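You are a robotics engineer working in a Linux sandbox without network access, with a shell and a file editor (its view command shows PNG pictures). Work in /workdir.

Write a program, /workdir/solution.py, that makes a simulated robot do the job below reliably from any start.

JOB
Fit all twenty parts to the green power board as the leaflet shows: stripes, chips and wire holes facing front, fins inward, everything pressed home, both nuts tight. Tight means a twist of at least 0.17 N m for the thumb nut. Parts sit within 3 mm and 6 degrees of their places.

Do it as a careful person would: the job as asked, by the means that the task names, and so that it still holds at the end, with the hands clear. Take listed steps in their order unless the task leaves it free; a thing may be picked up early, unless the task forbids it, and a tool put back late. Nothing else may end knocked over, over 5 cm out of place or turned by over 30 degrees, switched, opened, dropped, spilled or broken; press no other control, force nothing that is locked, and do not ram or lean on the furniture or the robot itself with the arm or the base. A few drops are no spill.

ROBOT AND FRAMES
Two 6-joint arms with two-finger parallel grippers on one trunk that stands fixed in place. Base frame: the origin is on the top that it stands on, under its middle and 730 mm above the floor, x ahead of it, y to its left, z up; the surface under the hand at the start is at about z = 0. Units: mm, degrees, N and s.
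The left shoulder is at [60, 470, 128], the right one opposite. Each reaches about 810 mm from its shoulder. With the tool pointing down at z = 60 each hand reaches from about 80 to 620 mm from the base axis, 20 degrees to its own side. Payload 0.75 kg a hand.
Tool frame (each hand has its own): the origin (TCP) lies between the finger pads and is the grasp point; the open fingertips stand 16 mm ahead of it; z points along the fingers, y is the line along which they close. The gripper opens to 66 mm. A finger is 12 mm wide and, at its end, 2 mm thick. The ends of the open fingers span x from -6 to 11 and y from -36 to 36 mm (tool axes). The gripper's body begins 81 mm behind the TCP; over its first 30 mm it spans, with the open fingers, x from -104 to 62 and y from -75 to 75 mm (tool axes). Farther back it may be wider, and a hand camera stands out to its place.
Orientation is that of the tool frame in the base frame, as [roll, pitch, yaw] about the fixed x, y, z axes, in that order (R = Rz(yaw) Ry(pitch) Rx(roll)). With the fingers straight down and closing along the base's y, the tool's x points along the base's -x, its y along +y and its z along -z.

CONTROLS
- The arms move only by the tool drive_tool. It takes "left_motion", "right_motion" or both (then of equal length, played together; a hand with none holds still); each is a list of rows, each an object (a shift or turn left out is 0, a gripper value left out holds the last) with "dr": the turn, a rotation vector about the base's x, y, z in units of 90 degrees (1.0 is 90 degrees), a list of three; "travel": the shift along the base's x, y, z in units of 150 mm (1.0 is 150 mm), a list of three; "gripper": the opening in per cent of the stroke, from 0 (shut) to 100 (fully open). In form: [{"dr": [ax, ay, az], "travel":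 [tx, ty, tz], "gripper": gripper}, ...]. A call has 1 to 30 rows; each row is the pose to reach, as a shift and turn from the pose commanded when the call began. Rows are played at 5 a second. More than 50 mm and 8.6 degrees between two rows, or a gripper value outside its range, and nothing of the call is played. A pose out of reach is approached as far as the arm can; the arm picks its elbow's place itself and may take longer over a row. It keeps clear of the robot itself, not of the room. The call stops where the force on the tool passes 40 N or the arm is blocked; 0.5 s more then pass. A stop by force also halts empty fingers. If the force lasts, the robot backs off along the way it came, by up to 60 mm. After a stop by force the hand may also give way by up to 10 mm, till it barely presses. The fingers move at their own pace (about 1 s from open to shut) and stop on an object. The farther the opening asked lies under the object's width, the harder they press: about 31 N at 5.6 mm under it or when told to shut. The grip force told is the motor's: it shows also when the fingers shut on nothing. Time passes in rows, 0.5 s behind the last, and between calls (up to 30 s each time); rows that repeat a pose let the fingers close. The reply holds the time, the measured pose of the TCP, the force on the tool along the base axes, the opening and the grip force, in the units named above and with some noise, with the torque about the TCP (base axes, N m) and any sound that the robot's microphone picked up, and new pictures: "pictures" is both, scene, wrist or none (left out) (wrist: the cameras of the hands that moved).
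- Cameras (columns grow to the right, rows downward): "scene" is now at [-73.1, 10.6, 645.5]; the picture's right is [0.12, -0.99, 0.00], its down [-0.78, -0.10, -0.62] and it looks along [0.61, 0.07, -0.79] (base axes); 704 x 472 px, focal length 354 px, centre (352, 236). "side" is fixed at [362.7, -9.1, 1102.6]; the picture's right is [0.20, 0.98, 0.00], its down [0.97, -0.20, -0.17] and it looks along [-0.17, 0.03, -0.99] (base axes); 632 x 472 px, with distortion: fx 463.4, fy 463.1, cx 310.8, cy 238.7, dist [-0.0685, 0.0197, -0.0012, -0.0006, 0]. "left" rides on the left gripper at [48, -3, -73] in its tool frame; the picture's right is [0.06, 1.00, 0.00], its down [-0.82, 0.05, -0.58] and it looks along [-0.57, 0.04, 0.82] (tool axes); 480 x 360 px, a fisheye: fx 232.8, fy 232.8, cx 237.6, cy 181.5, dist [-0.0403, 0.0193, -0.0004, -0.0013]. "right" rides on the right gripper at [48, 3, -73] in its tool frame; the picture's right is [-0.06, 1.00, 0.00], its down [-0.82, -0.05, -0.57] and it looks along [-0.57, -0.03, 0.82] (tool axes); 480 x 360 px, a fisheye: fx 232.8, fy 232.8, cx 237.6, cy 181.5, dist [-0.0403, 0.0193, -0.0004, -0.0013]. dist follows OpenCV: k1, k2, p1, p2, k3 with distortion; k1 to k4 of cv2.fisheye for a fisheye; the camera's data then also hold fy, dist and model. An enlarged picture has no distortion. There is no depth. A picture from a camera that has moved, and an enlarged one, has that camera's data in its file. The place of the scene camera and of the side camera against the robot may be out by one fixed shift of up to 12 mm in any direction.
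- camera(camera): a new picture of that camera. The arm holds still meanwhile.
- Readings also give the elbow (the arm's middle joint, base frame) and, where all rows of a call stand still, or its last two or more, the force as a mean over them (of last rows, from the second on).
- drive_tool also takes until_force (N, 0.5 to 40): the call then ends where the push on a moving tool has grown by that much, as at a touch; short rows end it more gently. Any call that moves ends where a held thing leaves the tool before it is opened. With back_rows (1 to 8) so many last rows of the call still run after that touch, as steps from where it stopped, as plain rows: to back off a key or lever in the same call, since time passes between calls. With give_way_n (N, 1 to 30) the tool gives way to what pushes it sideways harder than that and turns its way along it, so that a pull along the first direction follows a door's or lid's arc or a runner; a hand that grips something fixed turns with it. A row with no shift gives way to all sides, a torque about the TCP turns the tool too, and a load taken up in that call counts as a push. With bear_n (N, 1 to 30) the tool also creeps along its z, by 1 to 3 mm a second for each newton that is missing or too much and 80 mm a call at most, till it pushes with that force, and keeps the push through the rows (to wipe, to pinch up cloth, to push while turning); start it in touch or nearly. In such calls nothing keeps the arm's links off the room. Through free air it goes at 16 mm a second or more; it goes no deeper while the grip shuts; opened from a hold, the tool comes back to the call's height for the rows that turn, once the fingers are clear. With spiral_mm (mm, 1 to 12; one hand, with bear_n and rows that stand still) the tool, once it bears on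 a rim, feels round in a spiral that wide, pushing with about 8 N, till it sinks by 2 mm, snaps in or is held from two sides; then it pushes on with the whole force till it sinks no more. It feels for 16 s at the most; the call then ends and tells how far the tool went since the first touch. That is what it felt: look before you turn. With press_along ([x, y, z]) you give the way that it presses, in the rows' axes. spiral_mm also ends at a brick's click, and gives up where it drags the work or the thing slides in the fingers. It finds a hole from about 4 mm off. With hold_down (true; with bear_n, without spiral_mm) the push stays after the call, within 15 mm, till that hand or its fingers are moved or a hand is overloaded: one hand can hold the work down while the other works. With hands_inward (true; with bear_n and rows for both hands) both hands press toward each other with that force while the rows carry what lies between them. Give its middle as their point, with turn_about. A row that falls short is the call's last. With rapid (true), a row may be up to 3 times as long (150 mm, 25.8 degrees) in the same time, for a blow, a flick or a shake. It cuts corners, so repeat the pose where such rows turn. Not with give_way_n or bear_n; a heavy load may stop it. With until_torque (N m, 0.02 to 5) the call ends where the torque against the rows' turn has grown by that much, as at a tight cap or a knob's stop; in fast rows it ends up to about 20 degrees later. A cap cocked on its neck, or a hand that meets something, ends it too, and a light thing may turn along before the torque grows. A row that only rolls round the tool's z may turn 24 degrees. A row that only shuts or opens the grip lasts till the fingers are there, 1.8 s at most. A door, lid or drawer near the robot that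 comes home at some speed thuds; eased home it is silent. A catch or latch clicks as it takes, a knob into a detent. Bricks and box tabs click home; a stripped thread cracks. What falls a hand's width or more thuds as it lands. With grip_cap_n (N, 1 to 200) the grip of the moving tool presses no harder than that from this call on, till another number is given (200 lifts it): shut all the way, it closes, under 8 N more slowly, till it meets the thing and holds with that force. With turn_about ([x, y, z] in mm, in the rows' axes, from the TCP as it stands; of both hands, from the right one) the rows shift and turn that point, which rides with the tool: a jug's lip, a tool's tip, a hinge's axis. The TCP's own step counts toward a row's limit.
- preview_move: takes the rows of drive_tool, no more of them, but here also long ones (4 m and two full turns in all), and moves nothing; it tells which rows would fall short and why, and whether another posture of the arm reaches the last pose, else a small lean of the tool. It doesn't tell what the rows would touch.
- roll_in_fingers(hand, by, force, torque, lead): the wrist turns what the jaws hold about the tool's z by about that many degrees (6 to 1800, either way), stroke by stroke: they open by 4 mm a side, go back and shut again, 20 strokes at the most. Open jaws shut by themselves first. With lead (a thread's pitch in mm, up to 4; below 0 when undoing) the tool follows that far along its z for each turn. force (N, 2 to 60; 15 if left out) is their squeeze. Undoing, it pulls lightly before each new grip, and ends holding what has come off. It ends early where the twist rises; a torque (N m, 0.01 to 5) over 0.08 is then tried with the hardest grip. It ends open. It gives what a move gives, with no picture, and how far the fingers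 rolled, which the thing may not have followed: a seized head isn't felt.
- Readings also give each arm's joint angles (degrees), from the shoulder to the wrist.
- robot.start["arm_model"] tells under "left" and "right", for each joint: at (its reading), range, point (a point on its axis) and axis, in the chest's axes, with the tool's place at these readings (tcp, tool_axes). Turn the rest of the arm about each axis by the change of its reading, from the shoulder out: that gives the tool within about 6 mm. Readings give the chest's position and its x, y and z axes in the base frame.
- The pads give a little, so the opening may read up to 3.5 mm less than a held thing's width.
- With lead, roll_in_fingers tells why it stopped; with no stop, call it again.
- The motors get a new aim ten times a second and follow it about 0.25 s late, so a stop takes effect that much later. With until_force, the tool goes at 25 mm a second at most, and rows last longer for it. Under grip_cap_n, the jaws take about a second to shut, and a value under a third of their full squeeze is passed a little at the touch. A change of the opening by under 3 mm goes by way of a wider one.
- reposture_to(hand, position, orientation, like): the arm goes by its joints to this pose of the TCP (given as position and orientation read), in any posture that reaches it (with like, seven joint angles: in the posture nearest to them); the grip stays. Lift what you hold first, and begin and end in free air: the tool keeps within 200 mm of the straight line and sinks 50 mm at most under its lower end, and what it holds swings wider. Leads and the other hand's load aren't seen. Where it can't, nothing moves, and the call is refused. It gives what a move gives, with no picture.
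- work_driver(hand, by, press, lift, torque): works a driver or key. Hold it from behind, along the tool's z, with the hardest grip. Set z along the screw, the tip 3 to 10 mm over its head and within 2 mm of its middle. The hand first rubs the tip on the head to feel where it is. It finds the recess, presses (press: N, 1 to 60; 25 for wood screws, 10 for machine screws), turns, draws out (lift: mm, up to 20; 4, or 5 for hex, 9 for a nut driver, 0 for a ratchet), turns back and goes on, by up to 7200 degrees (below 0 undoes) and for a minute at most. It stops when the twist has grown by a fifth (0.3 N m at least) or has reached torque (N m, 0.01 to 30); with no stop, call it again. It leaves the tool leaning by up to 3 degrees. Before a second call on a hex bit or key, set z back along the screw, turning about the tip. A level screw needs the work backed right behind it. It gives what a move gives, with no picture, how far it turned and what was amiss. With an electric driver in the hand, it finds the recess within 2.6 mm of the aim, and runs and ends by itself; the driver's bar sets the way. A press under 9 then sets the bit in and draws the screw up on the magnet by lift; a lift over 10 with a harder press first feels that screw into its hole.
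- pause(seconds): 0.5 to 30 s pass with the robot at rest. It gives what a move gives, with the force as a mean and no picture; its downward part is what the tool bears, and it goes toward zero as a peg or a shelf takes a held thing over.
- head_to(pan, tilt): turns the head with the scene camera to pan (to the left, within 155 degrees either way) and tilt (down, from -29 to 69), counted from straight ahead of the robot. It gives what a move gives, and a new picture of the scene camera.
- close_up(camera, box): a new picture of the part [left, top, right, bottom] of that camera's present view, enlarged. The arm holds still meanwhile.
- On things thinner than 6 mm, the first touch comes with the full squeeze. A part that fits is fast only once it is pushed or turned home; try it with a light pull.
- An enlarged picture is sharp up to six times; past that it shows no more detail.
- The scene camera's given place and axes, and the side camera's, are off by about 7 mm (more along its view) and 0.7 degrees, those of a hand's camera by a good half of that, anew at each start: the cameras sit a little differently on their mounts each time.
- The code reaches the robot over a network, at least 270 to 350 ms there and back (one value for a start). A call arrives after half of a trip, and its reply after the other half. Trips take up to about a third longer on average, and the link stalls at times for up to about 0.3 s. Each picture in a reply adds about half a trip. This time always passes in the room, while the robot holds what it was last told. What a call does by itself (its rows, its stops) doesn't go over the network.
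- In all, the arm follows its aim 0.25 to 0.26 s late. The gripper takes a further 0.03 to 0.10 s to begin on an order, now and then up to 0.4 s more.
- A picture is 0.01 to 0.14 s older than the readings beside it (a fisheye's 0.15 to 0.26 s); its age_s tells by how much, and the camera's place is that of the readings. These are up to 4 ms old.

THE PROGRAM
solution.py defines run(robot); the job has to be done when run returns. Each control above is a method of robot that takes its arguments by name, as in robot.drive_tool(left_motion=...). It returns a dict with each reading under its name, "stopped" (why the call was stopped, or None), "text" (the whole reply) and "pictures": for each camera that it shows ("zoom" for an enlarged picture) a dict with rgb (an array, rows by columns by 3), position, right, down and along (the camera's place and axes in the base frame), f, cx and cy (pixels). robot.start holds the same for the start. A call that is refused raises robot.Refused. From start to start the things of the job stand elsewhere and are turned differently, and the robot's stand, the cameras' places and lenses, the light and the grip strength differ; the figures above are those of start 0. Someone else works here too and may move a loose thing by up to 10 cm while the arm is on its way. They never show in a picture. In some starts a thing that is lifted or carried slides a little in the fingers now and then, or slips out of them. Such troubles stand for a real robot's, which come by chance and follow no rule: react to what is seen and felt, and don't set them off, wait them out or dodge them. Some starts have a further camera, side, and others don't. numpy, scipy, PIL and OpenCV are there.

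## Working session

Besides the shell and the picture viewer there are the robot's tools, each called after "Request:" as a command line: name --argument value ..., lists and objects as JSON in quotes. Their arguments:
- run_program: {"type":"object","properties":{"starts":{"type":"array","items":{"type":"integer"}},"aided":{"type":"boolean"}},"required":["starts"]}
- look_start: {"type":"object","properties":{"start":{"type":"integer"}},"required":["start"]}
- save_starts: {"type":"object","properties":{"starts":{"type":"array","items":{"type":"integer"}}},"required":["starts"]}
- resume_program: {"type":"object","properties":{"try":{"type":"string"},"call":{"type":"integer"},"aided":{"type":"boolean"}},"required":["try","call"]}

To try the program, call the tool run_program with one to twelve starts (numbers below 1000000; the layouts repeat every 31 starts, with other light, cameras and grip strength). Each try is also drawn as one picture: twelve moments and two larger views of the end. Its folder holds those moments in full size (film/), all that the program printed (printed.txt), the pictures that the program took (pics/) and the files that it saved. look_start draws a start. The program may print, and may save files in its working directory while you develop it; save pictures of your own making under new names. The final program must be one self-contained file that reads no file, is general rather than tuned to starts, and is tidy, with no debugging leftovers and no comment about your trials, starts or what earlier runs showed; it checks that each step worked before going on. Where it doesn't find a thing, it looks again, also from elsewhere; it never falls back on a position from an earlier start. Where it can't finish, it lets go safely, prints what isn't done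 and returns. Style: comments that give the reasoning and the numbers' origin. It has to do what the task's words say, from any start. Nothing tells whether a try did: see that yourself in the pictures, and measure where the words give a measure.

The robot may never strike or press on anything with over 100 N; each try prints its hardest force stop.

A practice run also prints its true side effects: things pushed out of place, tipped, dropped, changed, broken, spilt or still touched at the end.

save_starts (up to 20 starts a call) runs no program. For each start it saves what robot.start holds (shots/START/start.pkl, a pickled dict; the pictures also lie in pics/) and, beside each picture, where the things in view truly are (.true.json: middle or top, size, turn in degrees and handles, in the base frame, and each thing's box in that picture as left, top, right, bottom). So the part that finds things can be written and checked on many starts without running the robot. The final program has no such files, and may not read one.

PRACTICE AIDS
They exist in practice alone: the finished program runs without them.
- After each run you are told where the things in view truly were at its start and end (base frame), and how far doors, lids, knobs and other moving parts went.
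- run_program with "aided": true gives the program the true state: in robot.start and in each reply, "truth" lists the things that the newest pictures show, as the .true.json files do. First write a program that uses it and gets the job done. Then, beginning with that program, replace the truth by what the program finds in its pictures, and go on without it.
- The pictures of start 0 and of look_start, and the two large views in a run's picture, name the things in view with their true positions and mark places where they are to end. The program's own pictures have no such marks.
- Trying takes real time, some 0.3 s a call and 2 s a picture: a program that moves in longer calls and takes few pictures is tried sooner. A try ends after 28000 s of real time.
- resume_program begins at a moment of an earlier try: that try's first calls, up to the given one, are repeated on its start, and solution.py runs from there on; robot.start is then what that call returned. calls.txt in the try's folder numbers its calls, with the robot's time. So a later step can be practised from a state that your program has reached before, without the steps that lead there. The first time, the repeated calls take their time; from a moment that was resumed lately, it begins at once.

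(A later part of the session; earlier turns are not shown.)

```bash
cd /workdir && cat src/a_geo.py src/b_see.py
```

```text
import collections
import contextlib
import functools
import itertools

import cv2
import numpy as np
from scipy.spatial import ConvexHull
from scipy.spatial.distance import cdist
from scipy.spatial.transform import Rotation


# ------------------------------------------------------------------------------------------------
# Poses are 4 x 4 matrices, in millimetres. Angles are in degrees unless a name says otherwise.
# ------------------------------------------------------------------------------------------------

def pose(x=0.0, y=0.0, z=0.0, yaw=0.0, pitch=0.0, roll=0.0):
    T = np.eye(4)
    T[:3, :3] = Rotation.from_euler('xyz', [roll, pitch, yaw], degrees=True).as_matrix()
    T[:3, 3] = x, y, z
    return T


def step(d):
    """The pose of a shift d[:3] and a rotation vector d[3:]."""
    T = np.eye(4)
    T[:3, :3] = Rotation.from_rotvec(d[3:], degrees=True).as_matrix()
    T[:3, 3] = d[:3]
    return T


def unstep(T):
    return np.r_[T[:3, 3], Rotation.from_matrix(T[:3, :3]).as_rotvec(degrees=True)]


def apply(T, points):
    return np.asarray(points) @ T[:3, :3].T + T[:3, 3]


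def raised(T, by):
    return pose(z=by) @ T


def yaw_of(T):
    return np.degrees(np.arctan2(T[1, 0], T[0, 0]))


def angle_between(A, B):
    return norm(unstep(inv(A) @ B)[3:])


def slant(a, b):
    """The angle between two unit vectors."""
    return np.degrees(np.arccos(np.clip(np.dot(a, b), -1, 1)))


def wrap(angle, period=360.0):
    return (angle + period / 2) % period - period / 2


inv = np.linalg.inv
norm = np.linalg.norm


# ------------------------------------------------------------------------------------------------
# Things are modelled as coloured convex solids; prints and holes are very flat solids on top.
# ------------------------------------------------------------------------------------------------

class Solid:
    """The convex hull of some points. One that isn't `traced` only hides what lies behind it."""

    def __init__(self, points, colour, traced=True):
        self.points, self.colour, self.traced = np.asarray(points, float), colour, traced

    def moved(self, T):
        return Solid(apply(T, self.points), self.colour, self.traced)


def box(x, y, z, colour, bevel=0.0, traced=True):
    """A box over three ranges (a number r stands for -r to r), its edges cut off by `bevel`."""
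    spans = np.array([(-s, s) if np.isscalar(s) else s for s in (x, y, z)], float)
    middle, half = spans.mean(1), np.abs(spans[:, 1] - spans[:, 0]) / 2
    corners = np.array(list(itertools.product((-1, 1), repeat=3)))
    cuts = 1 - np.eye(3) if bevel else np.zeros((1, 3))
    return Solid(np.vstack([middle + corners * (half - bevel * c) for c in cuts]), colour, traced)


def arc(radius, z, start=0.0, end=360.0, sides=48):
    a = np.radians(np.linspace(start, end, sides, endpoint=end - start < 360))
    return np.c_[radius * np.cos(a), radius * np.sin(a), np.full(sides, z)]


def turned(profile, colour, traced=True, **kw):
    """A body of revolution about z, from (radius, z) pairs."""
    return Solid(np.vstack([arc(r, z, **kw) for r, z in profile]), colour, traced)


def flat(outline, colour, layer=1):
    """A print on a level face: a pyramid so low that only its rim shows as an edge."""
    rim = np.asarray(outline, float) + (0, 0, 0.004 * layer)
    return Solid(np.vstack([rim, rim.mean(0) + (0, 0, 0.003)]), colour)


def disc(x, y, z, radius, colour, layer=1):
    return flat(arc(radius, z, sides=32) + (x, y, 0), colour, layer)


def patch(x, y, z, half_x, half_y, colour, layer=1):
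    return flat([(x + i * half_x, y + j * half_y, z) for i in (-1, 1) for j in (-1, 1)], colour, layer)


class Shape:
    """Solids joined to one rigid thing, with the tables that rays and edge tracing need."""

    def __init__(self, solids):
        self.solids = solids
        self.points = np.vstack([s.points for s in solids])
        self.middle = (self.points.min(0) + self.points.max(0)) / 2
        self.radius = norm(self.points - self.middle, axis=1).max()
        self.colours = np.array([s.colour for s in solids], float)
        self.centres = np.array([(s.points.min(0) + s.points.max(0)) / 2 for s in solids])
        self.radii = np.array([norm(s.points - c, axis=1).max() for s, c in zip(solids, self.centres)])
        self.planes, ends, faces, first = [], [np.zeros((0, 2), int)], [np.zeros((0, 2, 3))], 0
        for solid in solids:
            hull = ConvexHull(solid.points)
            self.planes.append(hull.equations[np.unique(hull.equations.round(6), axis=0, return_index=True)[1]])
            i, k = np.nonzero(hull.neighbors > np.arange(len(hull.neighbors))[:, None])
            normals = np.stack([hull.equations[i, :3], hull.equations[hull.neighbors[i, k], :3]], 1)
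            real = solid.traced & ((normals[:, 0] * normals[:, 1]).sum(1) < 0.9999)
            ends.append(first + np.c_[hull.simplices[i, (k + 1) % 3], hull.simplices[i, (k + 2) % 3]][real])
            faces.append(normals[real])
            first += len(solid.points)
        self.ends, self.faces = np.vstack(ends), np.vstack(faces)
        self.sharp = (self.faces[:, 0] * self.faces[:, 1]).sum(1) < np.cos(np.radians(25))

    def blank(self):
        """The same thing without edges to trace."""
        return Shape([Solid(s.points, s.colour, False) for s in self.solids])


def cast(things, origin, rays):
    """Distance, colour and index of the first of `things`, (shape, pose) pairs, on each unit ray."""
    distance = np.full(len(rays), np.inf)
    colour, which = np.full((len(rays), 3), np.nan), np.full(len(rays), -1)
    for index, (shape, T) in enumerate(things):
        o, d = apply(inv(T), origin), rays @ T[:3, :3]
        centres = shape.centres - o
        passes = (centres ** 2).sum(1)[:, None] - (centres @ d.T) ** 2 < shape.radii[:, None] ** 2
        for k in np.nonzero(passes.any(1))[0]:
            near, planes = np.nonzero(passes[k])[0], shape.planes[k]
            slope = d[near] @ planes[:, :3].T
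            t = -(planes[:, :3] @ o + planes[:, 3]) / np.where(slope == 0, 1e-12, slope)
            enter, leave = np.where(slope < 0, t, 0).max(1), np.where(slope >= 0, t, np.inf).min(1)
            hit = (enter < leave) & (enter < distance[near])
            distance[near[hit]], colour[near[hit]], which[near[hit]] = enter[hit], shape.colours[k], index
    return distance, colour, which


def gap(points, things):
    """The least distance of the points from `things`, rather too small than too large."""
    least = 30.0
    for shape, T in things:
        local = apply(inv(T), points)
        for k in np.nonzero(cdist(shape.centres, local).min(1) < shape.radii + least)[0]:
            planes, own = shape.planes[k], shape.solids[k].points
            from_box = norm(local - np.clip(local, own.min(0), own.max(0)), axis=1)
            from_faces = (local @ planes[:, :3].T + planes[:, 3]).max(1)
            least = min(least, np.where(from_box > 0, np.maximum(from_box, from_faces), from_faces).min())
    return least


def corners(shape, T, margin=0.0):
    low, high = shape.points.min(0) - margin, shape.points.max(0) + margin
    return apply(T, list(itertools.product(*zip(low, high))))


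def ways_to_lie(shape):
    """Poses with the thing's middle over the origin and its lowest point at z = 0, and whether it
    would rest so by itself. They lie about 25 degrees apart, since it may also lean on something."""
    faces = ConvexHull(shape.points - shape.middle).equations
    feet = -faces[:, 3:] * faces[:, :3]
    rests = faces[(feet @ faces[:, :3].T + faces[:, 3]).max(1) < 0.3]
    others = np.random.default_rng(0).normal(size=(600, 3))
    kept, ways = np.zeros((0, 3)), []
    for k, down in enumerate([*rests[np.argsort(-rests[:, 3]), :3], *others / norm(others, axis=1)[:, None]]):
        if (kept @ down < np.cos(np.radians(22))).all():
            kept = np.vstack([kept, down])
            across = np.cross(down, np.eye(3)[np.argmin(np.abs(down))])
            T = np.eye(4)
            T[:3, :3] = across / norm(across), np.cross(across, down) / norm(across), -down
            T = T @ pose(*-shape.middle)
            ways.append((raised(T, -apply(T, shape.points)[:, 2].min()), k < len(rests)))
    return ways


def skin(solids, parts=7):
    """Points spread over the faces of the solids."""
    shares = np.array([(i, j, parts - i - j) for i in range(parts + 1) for j in range(parts + 1 - i)]) / parts
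    points = [(shares @ s.points[ConvexHull(s.points).simplices]).reshape(-1, 3) for s in solids]
    return np.unique(np.vstack(points).round(1), axis=0)
# ------------------------------------------------------------------------------------------------
# Finding modelled things in pictures
# ------------------------------------------------------------------------------------------------

def camera_pose(picture):
    T = np.eye(4)
    T[:3, :3] = Rotation.from_matrix(np.array([picture[k] for k in ('right', 'down', 'along')]).T).as_matrix()
    T[:3, 3] = picture['position']
    return T


class View:
    """A picture without distortion, and the pose that its camera is taken to have."""

    def __init__(self, picture, T):
        self.rgb = cv2.GaussianBlur(picture['rgb'].astype(np.float32), (0, 0), 0.7)
        self.f, self.centre, self.T = picture['f'], np.array([picture['cx'], picture['cy']]), T
        self.size = np.array(self.rgb.shape[1::-1])
        self.raw = picture['rgb']  #DBG

    def project(self, points):
        p = apply(inv(self.T), points)
        return self.f * p[..., :2] / np.maximum(p[..., 2:], 1.0) + self.centre

    def rays(self, pixels):
        d = np.c_[(pixels - self.centre) / self.f, np.ones(len(pixels))] @ self.T[:3, :3].T
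        return d / norm(d, axis=1)[:, None]

    def holds(self, pixels, margin=3):
        return ((pixels > margin) & (pixels < self.size - margin)).all(-1)

    def read(self, pixels):
        """Colours at a two-dimensional array of places; a pixel's middle lies at .5."""
        return cv2.remap(self.rgb, (pixels - 0.5).astype(np.float32), None, cv2.INTER_CUBIC,
                         borderMode=cv2.BORDER_REPLICATE)


def tint(rgb):
    """Log colour, with brightness counting little: it changes with shade, the hue hardly does."""
    logs = np.log(np.maximum(rgb, 0) + 12)
    return logs - 0.6 * logs.mean(-1, keepdims=True)


class Trace:
    """Points on the edges of `things` that the view should show, and the edges found near them."""

    def __init__(self, view, things, others, spacing=4.0, most=900):
        self.view = view
        eye, ends, self.source = view.T[:3, 3], [], []
        for shape, T in things:
            towards = apply(inv(T), eye) - shape.points[shape.ends[:, 0]]
            lit = (shape.faces * towards[:, None]).sum(2) > 0
            shown = shape.ends[(lit[:, 0] != lit[:, 1]) | (shape.sharp & lit.all(1))]
            ends.append(apply(T, shape.points)[shown])
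            self.source.append(shown)
        ends = np.vstack(ends)
        depth = apply(inv(view.T), ends.mean(1))[:, 2]
        pixels = view.project(ends)
        seen = (depth > 20) & (pixels.max(1) > 0).all(1) & (pixels.min(1) < view.size).all(1)
        across = np.cross(ends[:, 1] - ends[:, 0], (ends.mean(1) - eye) / norm(ends.mean(1) - eye, axis=1)[:, None])
        lengths = np.r_[0, np.cumsum(seen * norm(across, axis=1) * view.f / np.maximum(depth, 20))]
        marks = np.arange(spacing / 2, lengths[-1], spacing)
        edge = np.searchsorted(lengths, marks) - 1
        share = (marks - lengths[edge]) / (lengths[edge + 1] - lengths[edge])
        direction = ends[edge, 1] - ends[edge, 0]
        points = ends[edge, 0] + share[:, None] * direction
        pixels = view.project(points)
        along = view.project(points + 1e-3 * direction) - pixels
        normals = along[:, ::-1] * (1, -1) / np.maximum(norm(along, axis=1), 1e-12)[:, None]
        keep = np.nonzero(view.holds(pixels))[0]
        sides = np.vstack([pixels[keep] + s * normals[keep] for s in (0, -1, 1)])
        distance, colour, _ = cast(things + others, eye, view.rays(sides))
        free = np.nonzero(distance[:len(keep)] > norm(points[keep] - eye, axis=1) - 0.3)[0]
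        free = free[np.linspace(0, len(free) - 1, min(most, len(free))).astype(int)]
        keep, colour = keep[free], colour.reshape(3, -1, 3)[:, free]
        self.points, self.pixels, self.normals = points[keep], pixels[keep], normals[keep]
        self.edge, self.share = edge[keep], share[keep]
        self.contrast = tint(colour[2]) - tint(colour[1])

    def slopes(self, pivot):
        """How far each point moves across its edge, in pixels, per unit of a step made at `pivot`."""
        local = apply(inv(pivot), self.points)
        moved = [self.view.project(apply(pivot @ step(0.01 * e), local)) for e in np.eye(6)]
        return np.stack([((m - self.pixels) * self.normals).sum(1) / 0.01 for m in moved], 1)

    def measure(self, reach, folds=True):
        """Offsets and weights of the likeliest edges within `reach` pixels of each point.

        Folds within one colour are faint and would be drawn to a stronger edge next to them, so
        they are of use only once the pose is nearly right.
        """
        s = np.arange(-reach - 3, reach + 4.0)
        line = self.pixels[:, None] + s[:, None] * self.normals[:, None]
        aside = self.normals[:, None, ::-1] * (1, -1)
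        rgb = sum(self.view.read(line + t * aside) for t in (-1.5, 0, 1.5)) / 3
        rise = norm(rgb[:, 3:-1] - rgb[:, 1:-3], axis=2)
        left, mid, right = rise[:, :-2], rise[:, 1:-1], rise[:, 2:]
        peak = (mid > left) & (mid >= right) & self.view.holds(line[:, 3:-3], 1)
        offset = s[3:-3] + 0.5 * (left - right) / np.minimum(left - 2 * mid + right, -1e-6)
        strength = (mid / (rgb[:, 3:-3].mean(2) + 40)) ** 2
        # An edge between two known colours has to change the right way; a fold may change either way.
        change = tint(rgb[:, 5:-1]) - tint(rgb[:, 1:-5])
        contrast = np.nan_to_num(self.contrast)[:, None]
        agree = (change * contrast).sum(2) / (norm(change, axis=2) * norm(contrast, axis=2) + 1e-6)
        known = norm(contrast, axis=2) > 0.05
        self.sure = known[:, 0] | np.isnan(self.contrast[:, 0])
        trust = np.where(known, np.clip(0.35 + 0.8 * agree, 0.03, 1), np.where(self.sure[:, None], 0.7, 0.3 * folds))
        weight = peak * trust * strength / (strength + 0.12 ** 2)
        best = np.argsort(-weight, axis=1)[:, :5 + int(reach) // 8]
        return np.take_along_axis(offset * peak, best, 1), np.take_along_axis(weight, best, 1)


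def match(slopes, offsets, weights, blur, starts, stiffness, centre):
    """Moves each of the steps `starts` to where the edges agree best; gives them and their scores.

    Each point is drawn to the found edges within about `blur` pixels; a spring of the given
    stiffness ties the step to `centre`. Neighbouring points err together, so they count a fraction.
    """
    steps, count = starts, 0.3
    for _ in range(4):
        gap = offsets - (steps @ slopes.T)[..., None]
        pull = weights * np.exp(-0.5 * (gap / blur) ** 2)
        total = pull.sum(2) + 0.15
        hold = count * pull.sum(2) / total / blur ** 2
        information = np.einsum('hn,ni,nj->hij', hold, slopes, slopes, optimize=True) + stiffness
        force = count * ((pull * gap).sum(2) / total / blur ** 2) @ slopes - (steps - centre) @ stiffness
        steps = steps + np.linalg.solve(information, force[..., None])[..., 0]
    spring = 0.5 * np.einsum('hi,ij,hj->h', steps - centre, stiffness, steps - centre)
    return steps, count * np.log(total / 0.15).sum(1) - spring, information


class Fit:
    """Shifts and turns `things` as one until their edges lie on those in the views.

    `sigma` is how far they may be off, as a step (mm, degrees) made at the pose `pivot`. The result
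    has `move` (to multiply their poses with), `step`, `error` (its standard deviations), `count`
    (the edge points in view) and `quality` (the share of them that the picture bears out).
    """

    def __init__(self, views, things, others, pivot, sigma):
        sigma = np.array(sigma, float)
        stiffness = np.diag(sigma ** -2.0)
        self.step, self.error, self.move = np.zeros(6), sigma, np.eye(4)
        self.count = self.quality = self.score = 0
        random = np.random.default_rng(0)
        for stage in range(4):
            moved = [(shape, self.move @ T) for shape, T in things]
            self.traces = [Trace(view, moved, others, most=(350, 500, 900, 900)[stage]) for view in views]
            self.traces = [t for t in self.traces if len(t.points) > 8]
            if not self.traces:
                return
            slopes = np.vstack([t.slopes(self.move @ pivot) for t in self.traces])
            width = (1.0, 0.25, 0.0, 0.0)[stage]
            doubt = np.percentile(norm(slopes * sigma, axis=1), 80) * width
            found = [t.measure(int(np.clip(2.5 * doubt, 5, 90)), folds=stage == 3) for t in self.traces]
            offsets, weights = (np.vstack(f) for f in zip(*found))
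            steps, blur = np.zeros((1, 6)), max(doubt / 4, (1.5, 1.5, 1.5, 0.9)[stage])
            if width:
                # Try many steps drawn from the doubt, and follow the most promising ones.
                steps = np.vstack([steps, random.normal(size=(1500, 6)) * sigma * width])
                grid = np.arange(-100, 101.0)
                table = (weights[:, None] * np.exp(-0.5 * ((offsets[:, None] - grid[:, None]) / blur) ** 2)).sum(2)
                at = np.clip((steps @ slopes.T).round().astype(int) + 100, 0, 200)
                scores = np.log(table + 0.15)[np.arange(len(slopes)), at].sum(1)
                steps = steps[np.r_[0, np.argsort(-scores)[:24]]]
            while True:
                steps, scores, information = match(slopes, offsets, weights, blur, steps, stiffness, -self.step)
                best = np.argsort(-scores)[:max(4, len(steps) * 2 // 3)]
                steps, scores, information = steps[best], scores[best], information[best]
                if blur <= (2.5, 1.2, 0.8, 0.6)[stage]:
                    break
                blur *= 0.65
            self.step = unstep(step(self.step) @ step(steps[0]))
            self.move = pivot @ step(self.step) @ inv(pivot)
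        sure = np.concatenate([t.sure for t in self.traces])
        gap = offsets - (slopes @ steps[0])[:, None]
        self.borne = (weights * (np.abs(gap) < 1.2)).max(1) > 0.25
        self.count, self.quality = sure.sum(), self.borne[sure].sum() / max(sure.sum(), 1)
        self.error, self.score = np.sqrt(np.diag(inv(information[0]))), scores[0]


def find(view, things, pivot, reach, yaws, grain, ground=(), cover=()):
    """Rough search for `things` within `reach` of `pivot`, turned about it by any of `yaws`.

    The picture is redrawn as seen from above on the plane of the pivot, at `grain` mm a pixel, and
    compared by colour with the model drawn the same way, on a rim of `ground`; what `cover` hides is
    left out. Gives (misfit, move) pairs, the best first.
    """
    eye, origin = view.T[:3, 3], pivot[:3, 3]
    corners = np.vstack([apply(T, shape.points) for shape, T in things])
    cast_down = eye + (corners - eye) * ((origin[2] - eye[2]) / (corners[:, 2:] - eye[2]))
    half = min(int(norm(cast_down - origin, axis=1).max() / grain) + 4, 80)
    shift = int(reach / grain)

    def plane(n):
        x, y = np.mgrid[-n:n + 1, -n:n + 1] * grain
        return origin + np.stack([x, y, 0 * x], -1)

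    pixels = view.project(plane(half + shift))
    hidden = cast(cover, eye, view.rays(pixels.reshape(-1, 2)))[2].reshape(pixels.shape[:2]) >= 0
    seen = cv2.erode((view.holds(pixels) & ~hidden).astype(np.float32), np.ones((3, 3)))
    image = cv2.GaussianBlur(tint(view.read(pixels)), (0, 0), 0.6) * seen[..., None]
    rays = plane(half).reshape(-1, 3) - eye
    rays /= norm(rays, axis=1)[:, None]
    results = []
    for yaw in yaws:
        turn = pose(*origin, yaw) @ pose(*-origin)
        _, colour, which = cast([(shape, turn @ T) for shape, T in things] + list(ground), eye, rays)
        mask = ((which >= 0) & (which < len(things))).reshape(2 * half + 1, -1).astype(np.float32)
        if ground:
            mask = cv2.dilate(mask, np.ones((7, 7))) * (which >= 0).reshape(mask.shape)
        model = (np.nan_to_num(tint(colour)).reshape(*mask.shape, 3) * mask[..., None]).astype(np.float32)

        def total(a, b):
            return cv2.matchTemplate(a.astype(np.float32), b.astype(np.float32), cv2.TM_CCORR)

        # Mean squared difference over the pixels in view, less most of what a colour cast explains.
        count = total(seen, mask)
        square = total((image ** 2).sum(2), mask) - 2 * total(image, model) + total(seen, (model ** 2).sum(2))
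        count_safe = np.maximum(count, 1)
        bias = sum((total(image[..., c], mask) - total(seen, model[..., c])) ** 2 for c in range(3))
        misfit = (square - 0.7 * bias / count_safe) / count_safe
        misfit[count < max(0.6 * count.max(), 1)] = np.inf
        i, j = np.unravel_index(np.argmin(misfit), misfit.shape)
        results.append((misfit[i, j], pose((i - shift) * grain, (j - shift) * grain) @ turn))
    return sorted(results, key=lambda r: r[0])


class Surprise:
    """Which of a grid of pixels look more like a lost thing than like the `known` things.

    `before` is an earlier view from the same place and the things that have left it since; it
    explains what has no model. `gain` holds one map for each of the thing's colours.
    """

    def __init__(self, view, pixels, shape, known, before=None):
        eye, self.rays = view.T[:3, 3], view.rays(pixels.reshape(-1, 2))
        self.distance, expected, _ = cast(known, eye, self.rays)
        seen = tint(view.read(pixels)).reshape(-1, 3)
        plain = (expected == FOAM).all(1) | (expected == GREEN).all(1)
        seen -= np.nanmedian((seen - tint(expected))[plain if plain.sum() > 200 else slice(None)], 0)
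        unlike = np.nan_to_num(norm(seen - tint(expected), axis=1), nan=1.0)
        if before:
            earlier, gone = before
            change = seen - tint(earlier.read(earlier.project(eye + 500 * self.rays).reshape(pixels.shape))).reshape(-1, 3)
            change = norm(change - np.median(change, 0), axis=1)
            unlike = np.where(cast(gone, eye, self.rays)[2] >= 0, unlike, np.minimum(unlike, change))
        self.palette = np.unique(shape.colours, axis=0)
        misfit = norm(seen[:, None] - tint(self.palette), axis=2)
        gain = np.minimum(unlike, 0.5)[:, None] - np.minimum(misfit, 0.5)
        self.gain = (gain * view.holds(pixels, 0).reshape(-1, 1)).reshape(*pixels.shape[:2], -1)


def spots(view, shape, known, before=None, count=5):
    """The points on the known things in front of which the lost thing is likeliest seen, and how plainly."""
    pixels = np.stack(np.meshgrid(*(np.arange(1.0, size, 2) for size in view.size)), -1)
    surprise = Surprise(view, pixels, shape, known, before)
    points = (view.T[:3, 3] + surprise.rays * np.minimum(surprise.distance, 1e4)[:, None]).reshape(*pixels.shape[:2], 3)
    radius = shape.radius * view.f / np.median(surprise.distance) / 2
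    gain = np.maximum(surprise.gain.max(2), -0.1) * np.isfinite(surprise.distance).reshape(pixels.shape[:2])
    gain = cv2.GaussianBlur(gain, (0, 0), 0.3 * radius)
    for _ in range(count):
        i, j = np.unravel_index(np.argmax(gain), gain.shape)
        if gain[i, j] < 0.03:
            return
        yield gain[i, j], points[i, j]
        gain[norm(pixels - pixels[i, j], axis=2) < 3 * radius] = 0


def guesses(view, shape, ways, spot, ground, known, before=None, count=8):
    """The likeliest poses of a thing seen in front of the point `spot` that lies at the height `ground`.

    Each way to lie is drawn at every 15 degrees and shifted over the picture.
    """
    eye, half, shift = view.T[:3, 3], 15, 13
    centre = view.project(spot)

    def on_ray(pixel, height):
        ray = view.rays(pixel[None])[0]
        return eye + ray * (height - eye[2]) / ray[2]

    def grid(n):
        return centre + grain * np.stack(np.meshgrid(*[np.arange(-n, n + 1)] * 2), -1)

    distance = norm(on_ray(centre, ground + 12) - eye)
    grain = 1.15 * shape.radius * view.f / distance / half
    surprise = Surprise(view, grid(half + shift), shape, known, before)
    # A known thing that stands in front may hide it.
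    hidden = (surprise.distance < distance - shape.radius / 2).reshape(*surprise.gain.shape[:2], 1)
    gain = np.where(hidden, np.maximum(surprise.gain, 0), surprise.gain)
    windows = np.lib.stride_tricks.sliding_window_view(gain, (2 * half + 1, 2 * half + 1), (0, 1))
    windows, rays, found = windows.reshape((2 * shift + 1) ** 2, -1), view.rays(grid(half).reshape(-1, 2)), []
    for (way, rests), yaw in itertools.product(ways, range(0, 360, 15)):
        height = ground + apply(way, shape.middle)[2]
        colour = cast([(shape, pose(*on_ray(centre, height)[:2], ground, yaw) @ way)], eye, rays)[1]
        scores = windows @ (colour == surprise.palette[:, None]).all(2).ravel()
        pixel = grid(shift).reshape(-1, 2)[np.argmax(scores)]
        found.append((scores.max() * (1.0 if rests else 0.92), pose(*on_ray(pixel, height)[:2], ground, yaw) @ way))
    best = []
    for _, T in sorted(found, key=lambda f: -f[0])[:300]:
        # Of poses that differ little, or only by the thing's own likeness to itself, the first will do.
        if len(best) < count and all(unlikeness(shape, T, other) > 0.12 * shape.radius for other in best):
            best.append(T)
    return best


def unlikeness(shape, A, B):
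    """How far the corners of a thing's solids at pose A lie from the nearest of their colour at pose B."""
    groups = [np.vstack([s.points for s in shape.solids if s.colour == colour]) for colour in {s.colour for s in shape.solids}]
    return max(cdist(apply(A, points), apply(B, points)).min(1).mean() for points in groups)
```

```bash
cd /workdir && cat src/c_models.py src/e_kit.py
```

```text
# ------------------------------------------------------------------------------------------------
# The kit. Sizes were measured from enlarged pictures taken from several sides. The board's frame
# lies in the middle of its top face, x to the back and y to the left. A part's frame lies in the
# middle of the face that it stands on, and is parallel to the board's once the part is fitted.
# ------------------------------------------------------------------------------------------------

GREEN, FOAM, TABLE = (40, 92, 58), (105, 140, 168), (68, 108, 94)
WHITE, BLACK, HOLE, STEEL = (200, 205, 205), (36, 36, 40), (12, 12, 14), (145, 152, 165)
YELLOW, BLUE, NAVY, RED = (185, 165, 35), (35, 75, 160), (38, 46, 85), (150, 42, 48)
LIME, BROWN, BRASS, COPPER = (48, 140, 70), (128, 64, 40), (120, 100, 25), (150, 95, 50)


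# Where the pins of each kind of part stand, and so its holes in the board.
PINS = {'relay': [(6, 11), (-6, 11), (0, -11)], 'film': [(0, -13.5), (0, 13.5)], 'striped': [(-5, 0), (5, 0)],
        'small': list(itertools.product((-10, 10), (-8, 8))), 'large': list(itertools.product((-17, 17), (-15, 15))),
        'choke': [(0, -12), (0, 12)], 'sink': [(0, -36), (0, 36)]}


def pins(kind):
    return [turned([(P('pin.r', 1.1), 0), (P('pin.r', 1.1), -5), (0.4, -6)], STEEL, sides=16).moved(pose(x, y)) for x, y in PINS[kind]]


def relay():
    return [box(P('relay.x', 10), P('relay.y', 15), (0, P('relay.h', 22)), BLACK, P('relay.b', 1)), *pins('relay')]


def film_capacitor():
    return [box(P('film.x', 7.5), P('film.y', 16), (0, P('film.h', 25)), YELLOW, P('film.b', 1)), *pins('film')]


def large_transformer():
    top = P('lT.h', 44)
    return [box(P('lT.bx', 20), P('lT.by', 20), (0, P('lT.bh', 4)), BLACK, P('lT.bb', 0.6)),
            box(P('lT.x', 9), P('lT.y', 26.7), (P('lT.z', 4), top - 0.2), BLACK, P('lT.b', 1)),
            box(P('lT.tx', 6), P('lT.ty', 27), (4, top), YELLOW, 0.2),
            box(P('lT.cx', 22), P('lT.cy', 18), (P('lT.c0', 11), P('lT.c1', 36)), YELLOW, P('lT.cb', 4)), *pins('large')]


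def small_transformer():
    top = P('sT.h', 25)
    return [box(P('sT.bx', 12.5), P('sT.by', 11), (0, P('sT.bh', 3)), BLACK, P('sT.bb', 0.6)),
            box(P('sT.x', 5.5), P('sT.y', 13.2), (P('sT.z', 3), top - 0.2), BLACK, P('sT.b', 1)),
            box(P('sT.tx', 3.5), P('sT.ty', 13.5), (3, top), BLUE, 0.2),
            box(P('sT.cx', 12), P('sT.cy', 9), (P('sT.c0', 7), P('sT.c1', 20)), BLUE, P('sT.cb', 2.5)), *pins('small')]


def choke():
    r, w, b, inner = P('chk.r', 17.8), P('chk.w', 9), P('chk.b', 1.5), P('chk.i', 7)
    loop = [(r, w - b), (r - b, w), (inner + b, w), (inner, w - b)]
    wire = Solid([(x, j * P('chk.t', 0.7), k * z) for x, z in loop for j in (-1, 1) for k in (-1, 1)], COPPER)
    ring = [wire.moved(pose(yaw=P('chk.a', 0) * 3 + k * 360 / 22)) for k in range(22)]
    ring.append(turned([(P('chk.cr', 16.3), k * P('chk.cw', 7.5)) for k in (-1, 1)], (60, 115, 75), traced=False))
    return [box(P('chk.bx', 10), P('chk.by', 16), (0, P('chk.bh', 3)), WHITE, P('chk.bb', 0.6)),
            *[s.moved(pose(0, 0, P('chk.z', 21), pitch=90)) for s in ring], *pins('choke')]


def striped_capacitor():
    r, h, b, s = P('cap.r', 15), P('cap.h', 45), P('cap.b', 1.2), P('cap.s', 26)
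    stripe = [(r + 0.1, P('cap.s0', 3)), (r + 0.1, h - b), (r - b + 0.1, h + 0.05)]
    return [turned([(r, 0), (r, h - b), (r - b, h)], NAVY),
            turned(stripe, WHITE, start=180 - s, end=180 + s, sides=8),
            flat(np.vstack([arc(r - b + 0.1, h + 0.05, 180 - s, 180 + s, 8), [(-1, 0, h + 0.05)]]), WHITE),
            disc(0, 0, h + 0.06, P('cap.d', 11.5), (170, 174, 184), 2), *pins('striped')]


def heat_sink():
    """Fins towards -x; the two transistors sit on the back."""
    y, h, back = P('hs.y', 45), P('hs.h', 42), P('hs.back', 12)
    return [box((P('hs.front', -12), back), y, (h - 1.2, h), STEEL, 0.3),
            box((-12, back), y, (0, h - 1.3), STEEL, traced=False),
            *[box((back, P('hs.tx', 16.5)), (k * P('hs.t0', 14), k * P('hs.t1', 30)), (P('hs.tz0', 10), P('hs.tz1', 31)),
                  BLACK, 0.6) for k in (-1, 1)], *pins('sink')]


def fan():
    side = P('fan.w', 7.5)
    hubs = [disc(0, 0, side, P('fan.hub', 8), WHITE).moved(pose(0, 0, 25, roll=r)) for r in (-90, 90)]
    return [box(P('fan.x', 25), side, (0, P('fan.h', 50)), BLACK), *hubs]


def clamp_bar():
    h = P('bar.h', 9)
    return [box(P('bar.x', 20), P('bar.y', 46), (0, h), BROWN),
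            *[disc(0, k * P('bar.hy', 30), h, P('bar.hr', 3), HOLE) for k in (-1, 1)]]


def thumb_nut():
    r, h, b = P('nut.r', 11.2), P('nut.h', 16), P('nut.b', 0.6)
    return [turned([(r, P('nut.z', 6)), (r, h - b), (r - b, h)], BLACK),
            turned([(P('nut.n', 6), 0), (P('nut.n', 6), 6)], BLACK, traced=False),
            disc(0, 0, h, P('nut.hole', 3), HOLE)]


def fuse():
    """Its frame lies in the middle of its axis."""
    r, end, cap = P('fuse.r', 5.1), P('fuse.l', 19), P('fuse.c', 10.5)
    caps = [turned([(r, k * cap), (r, k * (end - 0.9)), (r - 0.9, k * end)], STEEL) for k in (-1, 1)]
    tube = turned([(P('fuse.t', 4.9), -cap), (P('fuse.t', 4.9), cap)], (200, 195, 175))
    return [s.moved(pose(roll=90)) for s in (tube, *caps)]


def terminal_block():
    x, h = P('term.x', 7), P('term.h', 16)
    wires = [patch(0, k * P('term.p', 7.6), x, P('term.wh', 3), P('term.ww', 2.5), HOLE).moved(pose(0, 0, P('term.wz', 6), pitch=-90))
             for k in (-1, 0, 1)]
    screws = [disc(P('term.sx', 0), k * P('term.p', 7.6), h + P('term.sz', 0.3), P('term.sr', 2.3), STEEL) for k in (-1, 0, 1)]
    return [box(x, P('term.y', 12.5), (0, h), LIME, P('term.b', 0.8)), box(P('term.tx', 4), P('term.ty', 9.5), (P('term.tz', -8), 0), LIME), *wires, *screws]


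def blue_card():
    t = P('card.t', 0.8)
    return [box(t, P('blue.y', 25), (0, P('blue.h', 30)), BLUE, 0.2), box(t, P('blue.ty', 21), (-8, 0), BLUE),
            box((P('card.cx', -3.3), -t), (P('blue.c0', -6), P('blue.c1', 14)), (P('blue.cz0', 12), P('blue.cz1', 20)), BLACK, 0.5)]


def red_card():
    t = P('card.t', 0.8)
    return [box(t, P('red.y', 19), (0, P('red.h', 30)), RED, 0.2), box(t, P('red.ty', 15), (-8, 0), RED),
            box((P('card.cx', -3.3), -t), (P('red.c0', -5), P('red.c1', 11)), (P('red.cz0', 12), P('red.cz1', 20)), BLACK, 0.5)]


def board():
    solids = [box(P('pcb.x', 100), P('pcb.y', 140), (-1.6, 0), GREEN),
              box(106, 146, (-10, -2), (60, 62, 68), traced=False),
              box(118, 158, (-20, -10), (105, 112, 125), traced=False)]
    line = P('pcb.line', 0.3)

    def pads(x, y, places):
        for dx, dy in places:
            solids.extend([disc(x + dx, y + dy, 0, P('pcb.ring', 3), (165, 170, 170), 3), disc(x + dx, y + dy, 0, P('pcb.hole', 1.55), HOLE, 4)])

    def printed(x, y, half_x, half_y, places):
        solids.extend([patch(x, y, 0, half_x + line, half_y + line, WHITE), patch(x, y, 0, half_x - line, half_y - line, GREEN, 2)])
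        pads(x, y, places)

    for y in (115, 73, 31, -11):
        r = P('pcb.capr', 16)
        solids += [disc(-70, y, 0, r + line, WHITE),
                   flat(arc(r - line, 0, -P('pcb.capa', 125), P('pcb.capa', 125), 32) + (-70, y, 0), GREEN, 2)]
        pads(-70, y, PINS['striped'])
    for y in (100, 42):
        printed(-22, y, P('pcb.fx', 8.5), P('pcb.fy', 17), PINS['film'])
    for x in (26, 74):
        printed(x, 60, P('pcb.hx', 13), P('pcb.hy', 46), PINS['sink'])
    printed(-12, -16, P('pcb.sx', 13.5), P('pcb.sy', 14.5), PINS['small'])
    printed(62, -36, P('pcb.lx', 23), P('pcb.ly', 28), PINS['large'])
    printed(74, -109, P('pcb.cx', 12), P('pcb.cy', 19), PINS['choke'])
    printed(28, -109, P('pcb.rx', 11), P('pcb.ry', 16), PINS['relay'])
    for y in (P('post.y0', 30), P('post.y1', 90)):
        r, h, s, top = P('post.r', 4), P('post.h', 40), P('post.s', 2.5), P('post.top', 62)
        solids += [s.moved(pose(P('post.x', 50), y)) for s in (
            turned([(r, 0), (r, h)], BRASS, sides=6), turned([(s, h), (s, top - s), (0.7 * s, top - 0.3 * s), (0.1, top)], WHITE, sides=16))]
    for k in (-1, 1):
        x0, x1, x2, y0, y1, h = P('g.x0', 18), P('g.x1', 25.5), P('g.x2', 28.5), P('g.y0', 8), P('g.y1', 11), P('g.h', 14)
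        walls = [box((k * x1, k * x2), y1, (0, h), WHITE, P('g.b', 0.7))]
        walls += [box((k * x0, k * x1), (j * y0, j * y1), (0, h), WHITE, P('g.b', 0.7)) for j in (-1, 1)]
        solids += [s.moved(pose(P('g.x', 50), P('g.y', 124))) for s in walls]

    def socket(x, y, half_x, half_y, height, wall_x, wall_y, colour):
        solids.extend([box((x - half_x, x + half_x), (y - half_y, y + half_y), (0, height), colour),
                       patch(x, y, height, half_x - wall_x, half_y - wall_y, np.array(colour) * 0.4)])

    socket(P('sb.x', -14), P('sb.y', -100), P('s.hx', 5), P('sb.hy', 26), P('s.h', 8), P('s.wx', 3.5), P('s.wy', 4), WHITE)
    socket(P('sr.x', -47), P('sr.y', -94), P('s.hx', 5), P('sr.hy', 20), P('s.h', 8), P('s.wx', 3.5), P('s.wy', 4), WHITE)
    socket(P('st.x', -79), P('st.y', -118), P('st.hx', 8), P('st.hy', 13), P('st.h', 9), P('st.wx', 3), P('st.wy', 3), LIME)
    for k in (-1, 1):
        y0, y1, h = P('cl.y0', 11.5), P('cl.y1', 17.5), P('cl.h', 13)
        clip = [box((j * P('cl.x0', 5.3), j * P('cl.x1', 7.3)), (k * y0, k * y1), (0, h), BRASS, 0.4) for j in (-1, 1)]
        clip += [box(6, (k * y0, k * y1), (0, P('cl.z', 3)), BRASS),
                 box(P('cl.sx', 3), (k * P('cl.s0', 19.6), k * P('cl.s1', 21.6)), (0, P('cl.sh', 10)), BRASS, 0.4)]
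        solids += [s.moved(pose(P('cl.x', -79), P('cl.y', -65))) for s in clip]
    for k in (-1, 1):
        solids.append(box(11, (k * 136, k * 158), (-10, P('knob.h', 12)), RED, traced=False))
    return solids


def finger():
    """The finger on the tool's +y side with the grip shut: a wedge that meets the other at its tip."""
    tip = [(P('f.near', 7.3), 0, 16), (P('f.far', -2.4), 0, 16)]
    root = [(x, y, -25) for x in (P('f.nx', 16), P('f.fx', -16.5)) for y in (P('f.ny', 4), P('f.oy', 18))]
    knuckle = turned([(12, 6.5), (12, 28)], BLACK, traced=False, sides=16).moved(pose(13.5, 0, -49, roll=-90))
    shank = Solid([(x, y, z) for x, y0, z in ((16.5, 3.3, -24), (-17, 3.3, -24), (21, 6, -60), (-30, 6, -55), (21, 6, -80), (-21, 6, -80))
                   for y in (y0, 20 if z > -30 else 36)], BLACK, traced=False)
    return [Solid(tip + root, BLACK), knuckle, shank]


def finger_pair(opening):
    right = finger()
    left = [s.moved(np.diag([1, -1, 1, 1.0])) for s in right]
    return [s.moved(pose(y=opening / 2)) for s in right] + [s.moved(pose(y=-opening / 2)) for s in left]


def gripper_body():
    """What stands behind the fingers: the body as the robot's data give it, and the camera."""
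    return [box((-104, 62), 75, (-111, -81), BLACK), box((32, 76), 23, (-105, -62), BLACK)]


def mat(half_x, half_y):
    """Its frame lies in the middle of the foam's top face."""
    return [box(half_x, half_y, (P('mat.z', -10), 0), FOAM), box(half_x, half_y, (-14, P('mat.z', -10)), BLACK, traced=False)]


def table():
    """As much of its top as the hands reach, in the base frame."""
    return [box((60, 640), 600, (-20, 0), TABLE, traced=False)]
# ------------------------------------------------------------------------------------------------
# The twenty parts, in the leaflet's order
# ------------------------------------------------------------------------------------------------

def pinch(width, turn, z, x=0.0, y=0.0):
    """A width between the fingers and where it is: the middle, with y the line along which they close."""
    return width, pose(x, y, z, turn)


def upright_pinch(width, z, y=0.0):
    """A pinch from the part's top to its bottom."""
    return width, pose(0, y, z, roll=90)


def grip_at(frame, lean):
    """The tool's pose for a pinch. Leaning towards its camera, the hand reaches farther."""
    return frame @ pose(pitch=-lean) @ DOWN @ inv(TIPS)


class Part:
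    """One part and how it is handled.

    side     the side of its mat
    rest     its pose on its mat, as the kit is packed
    place    its pose on the board
    pinches  where it is held for fitting, the best first; low, since it can pivot between the fingers
    holds    where else it can be held, to pick it up as it lies or to hand it over
    twins    turns that leave it the same thing
    doubles  turns after which it only looks much the same
    travel   how far it goes down from the first touch to its place
    snaps    whether it is heard to snap in
    stop     how far over its place it comes to rest when pressed: a nut is screwed down the rest
    """

    def __init__(self, name, solids, side, rest, place, pinches, holds, twins=(), doubles=(),
                 travel=6.0, snaps=False, stop=0.0):
        self.name, self.shape, self.side, self.rest, self.place = name, Shape(solids), side, rest, place
        self.pinches, self.holds, self.twins, self.doubles = pinches, holds, [np.eye(4), *twins], doubles
        self.travel, self.snaps, self.stop = travel, snaps, stop
        self.top = self.shape.points[:, 2].max()
        # It is 'packed' in its mat, 'stray' elsewhere, 'lost', 'held', 'set' at its place or 'fitted'.
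        self.state, self.T = 'packed', None
        self.tried = []           # the hand's poses at earlier picks


def kit():
    half = [pose(yaw=180)]
    turns = [pose(yaw=a) for a in range(30, 360, 30)]

    def around(middle, **turn):
        return pose(z=middle) @ pose(**turn) @ pose(z=-middle)

    film = dict(pinches=[pinch(32, 0, 9), pinch(15, 90, 9), pinch(32, 0, 18), pinch(15, 90, 18)], twins=half,
                holds=[pinch(32, 0, z) for z in (8, 13, 18)] + [pinch(15, 90, 13, y=y) for y in (-9, 0, 9)])
    sink = dict(pinches=[pinch(24, 90, 24)], doubles=[around(21, roll=180)],
                holds=[pinch(24, 90, 21, y=y) for y in (-38, 0, 38)] + [upright_pinch(41.6, 21, y) for y in (-22, 0, 22)])
    nut = dict(pinches=[pinch(23, turn, 6) for turn in (135, 90, 0, 45)], twins=turns, travel=11.5, stop=4.5,
               holds=[pinch(23, turn, 11) for turn in range(0, 180, 15)] + [upright_pinch(16, 8)])
    cap = dict(pinches=[pinch(30, turn, z) for z in (12, 30) for turn in (90, 60, 120, 30, 150, 0)], doubles=turns,
               holds=[pinch(30, turn, z) for z in (10, 22, 34) for turn in range(0, 180, 15)], travel=6.5, snaps=True)

    def card(length):
        # It is pinched on its chip; lying flat, it can only be taken by its edges.
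        return dict(pinches=[pinch(5, 90, 20, x=-1.6)], doubles=half, travel=8, snaps=True,
                    holds=[pinch(5, 90, 21, x=-1.6), upright_pinch(44, 14)] + [pinch(length, 0, z) for z in (9, 18, 27)])

    caps = [(-95.3, 0, -11), (-31.4, 180, 31), (32.3, 90, 73), (96.1, 0, 115)]
    return [
        Part('relay', relay(), 'right', pose(-78, -81), pose(28, -109),
             [pinch(30, 0, 8), pinch(20, 90, 8), pinch(30, 0, 15), pinch(20, 90, 15)],
             [pinch(30, 0, z) for z in (7, 11, 15)] + [pinch(20, 90, 11, y=y) for y in (-8, 0, 8)], doubles=half),
        Part('small transformer', small_transformer(), 'right', pose(-12, -84.5), pose(-12, -16),
             [pinch(27, 0, 11), pinch(24, 90, 11), pinch(27, 0, 18)],
             [pinch(27, 0, 12), pinch(27, 0, 19), pinch(24, 90, 14)], half),
        Part('right film capacitor', film_capacitor(), 'left', pose(-37, 25.5), pose(-22, 42), **film),
        Part('left film capacitor', film_capacitor(), 'left', pose(-37, 94.6), pose(-22, 100), **film),
        Part('terminal block', terminal_block(), 'right', pose(-78, -4), pose(-80, -118, 10),
             [pinch(24, 0, 5), pinch(14, 90, 5), pinch(24, 0, 11)],
             [pinch(24, 0, z) for z in (5, 10)] + [pinch(14, 90, 8, y=y) for y in (-6, 0, 6)], doubles=half, travel=8, snaps=True),
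        Part('fuse', fuse(), 'right', pose(-78, 77, 12), pose(-82, -64, 9.2), [pinch(9.6, 90, -4)],
             [(10, pose(y=y, pitch=a) @ pose(yaw=90)) for y in (-13, 0, 13) for a in range(0, 180, 30)],
             [pose(pitch=a) @ pose(yaw=b) for a in range(0, 360, 10) for b in (0, 180)][1:], travel=7, snaps=True),
        Part('ring choke', choke(), 'right', pose(66, -52, yaw=-90), pose(74, -109), [pinch(18, 90, 10), pinch(36, 0, 20)],
             [(36, pose(z=22, roll=a)) for a in (-20, 0, 20)] + [upright_pinch(40, 20)]
             + [pinch(18, 90, z, y=y) for y, z in ((0, 10), (0, 34), (-12, 22), (12, 22))], half),
        Part('large transformer', large_transformer(), 'right', pose(66, 36), pose(62, -36), [pinch(41.5, 90, 21), pinch(54, 0, 24)],
             [pinch(41.5, 90, 24, y=y) for y in (-7, 0, 7)] + [pinch(54, 0, z) for z in (16, 24, 32)], half),
        Part('fan', fan(), 'left', pose(93, -71, yaw=-90), pose(50, 125), [pinch(50, 90, 24), pinch(15, 0, 28)],
             [pinch(50, 90, z) for z in (13, 25, 37)] + [pinch(15, 0, 25)] + [upright_pinch(50, 25)],
             [around(25, pitch=a) @ pose(yaw=b) for a in (0, 90, 180, 270) for b in (0, 180)][1:], travel=17.5),
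        Part('rear heat sink', heat_sink(), 'left', pose(21.2, 65.5), pose(74, 60), **sink),
        Part('front heat sink', heat_sink(), 'left', pose(21.2, -65.5), pose(26, 60, yaw=180), **sink),
        Part('clamp bar', clamp_bar(), 'left', pose(93, 50), pose(50, 60, 42), [pinch(40, 90, 2.5)],
             [pinch(40, 90, 4.5, y=y) for y in (-25, 0, 25)] + [upright_pinch(9, 4.5, y) for y in (-18, 0, 18)],
             [around(4.5, roll=a) @ pose(yaw=b) for a in (0, 180) for b in (0, 180)][1:], travel=20.5),
        Part('right thumb nut', thumb_nut(), 'left', pose(-37, -99), pose(50, 30, 51), **nut),
        Part('left thumb nut', thumb_nut(), 'left', pose(-37, -39), pose(50, 90, 51), **nut),
        *[Part(f'striped capacitor {k + 1}', striped_capacitor(), 'left', pose(-98, y, yaw=yaw), pose(-70, to), **cap)
          for k, (y, yaw, to) in enumerate(caps)],
        Part('red card', red_card(), 'right', pose(-14, -12.2, yaw=180), pose(-47, -94, 10), **card(39.6)),
        Part('blue card', blue_card(), 'right', pose(-10.4, 72.2), pose(-14, -100, 10), **card(51.6)),
    ]
```

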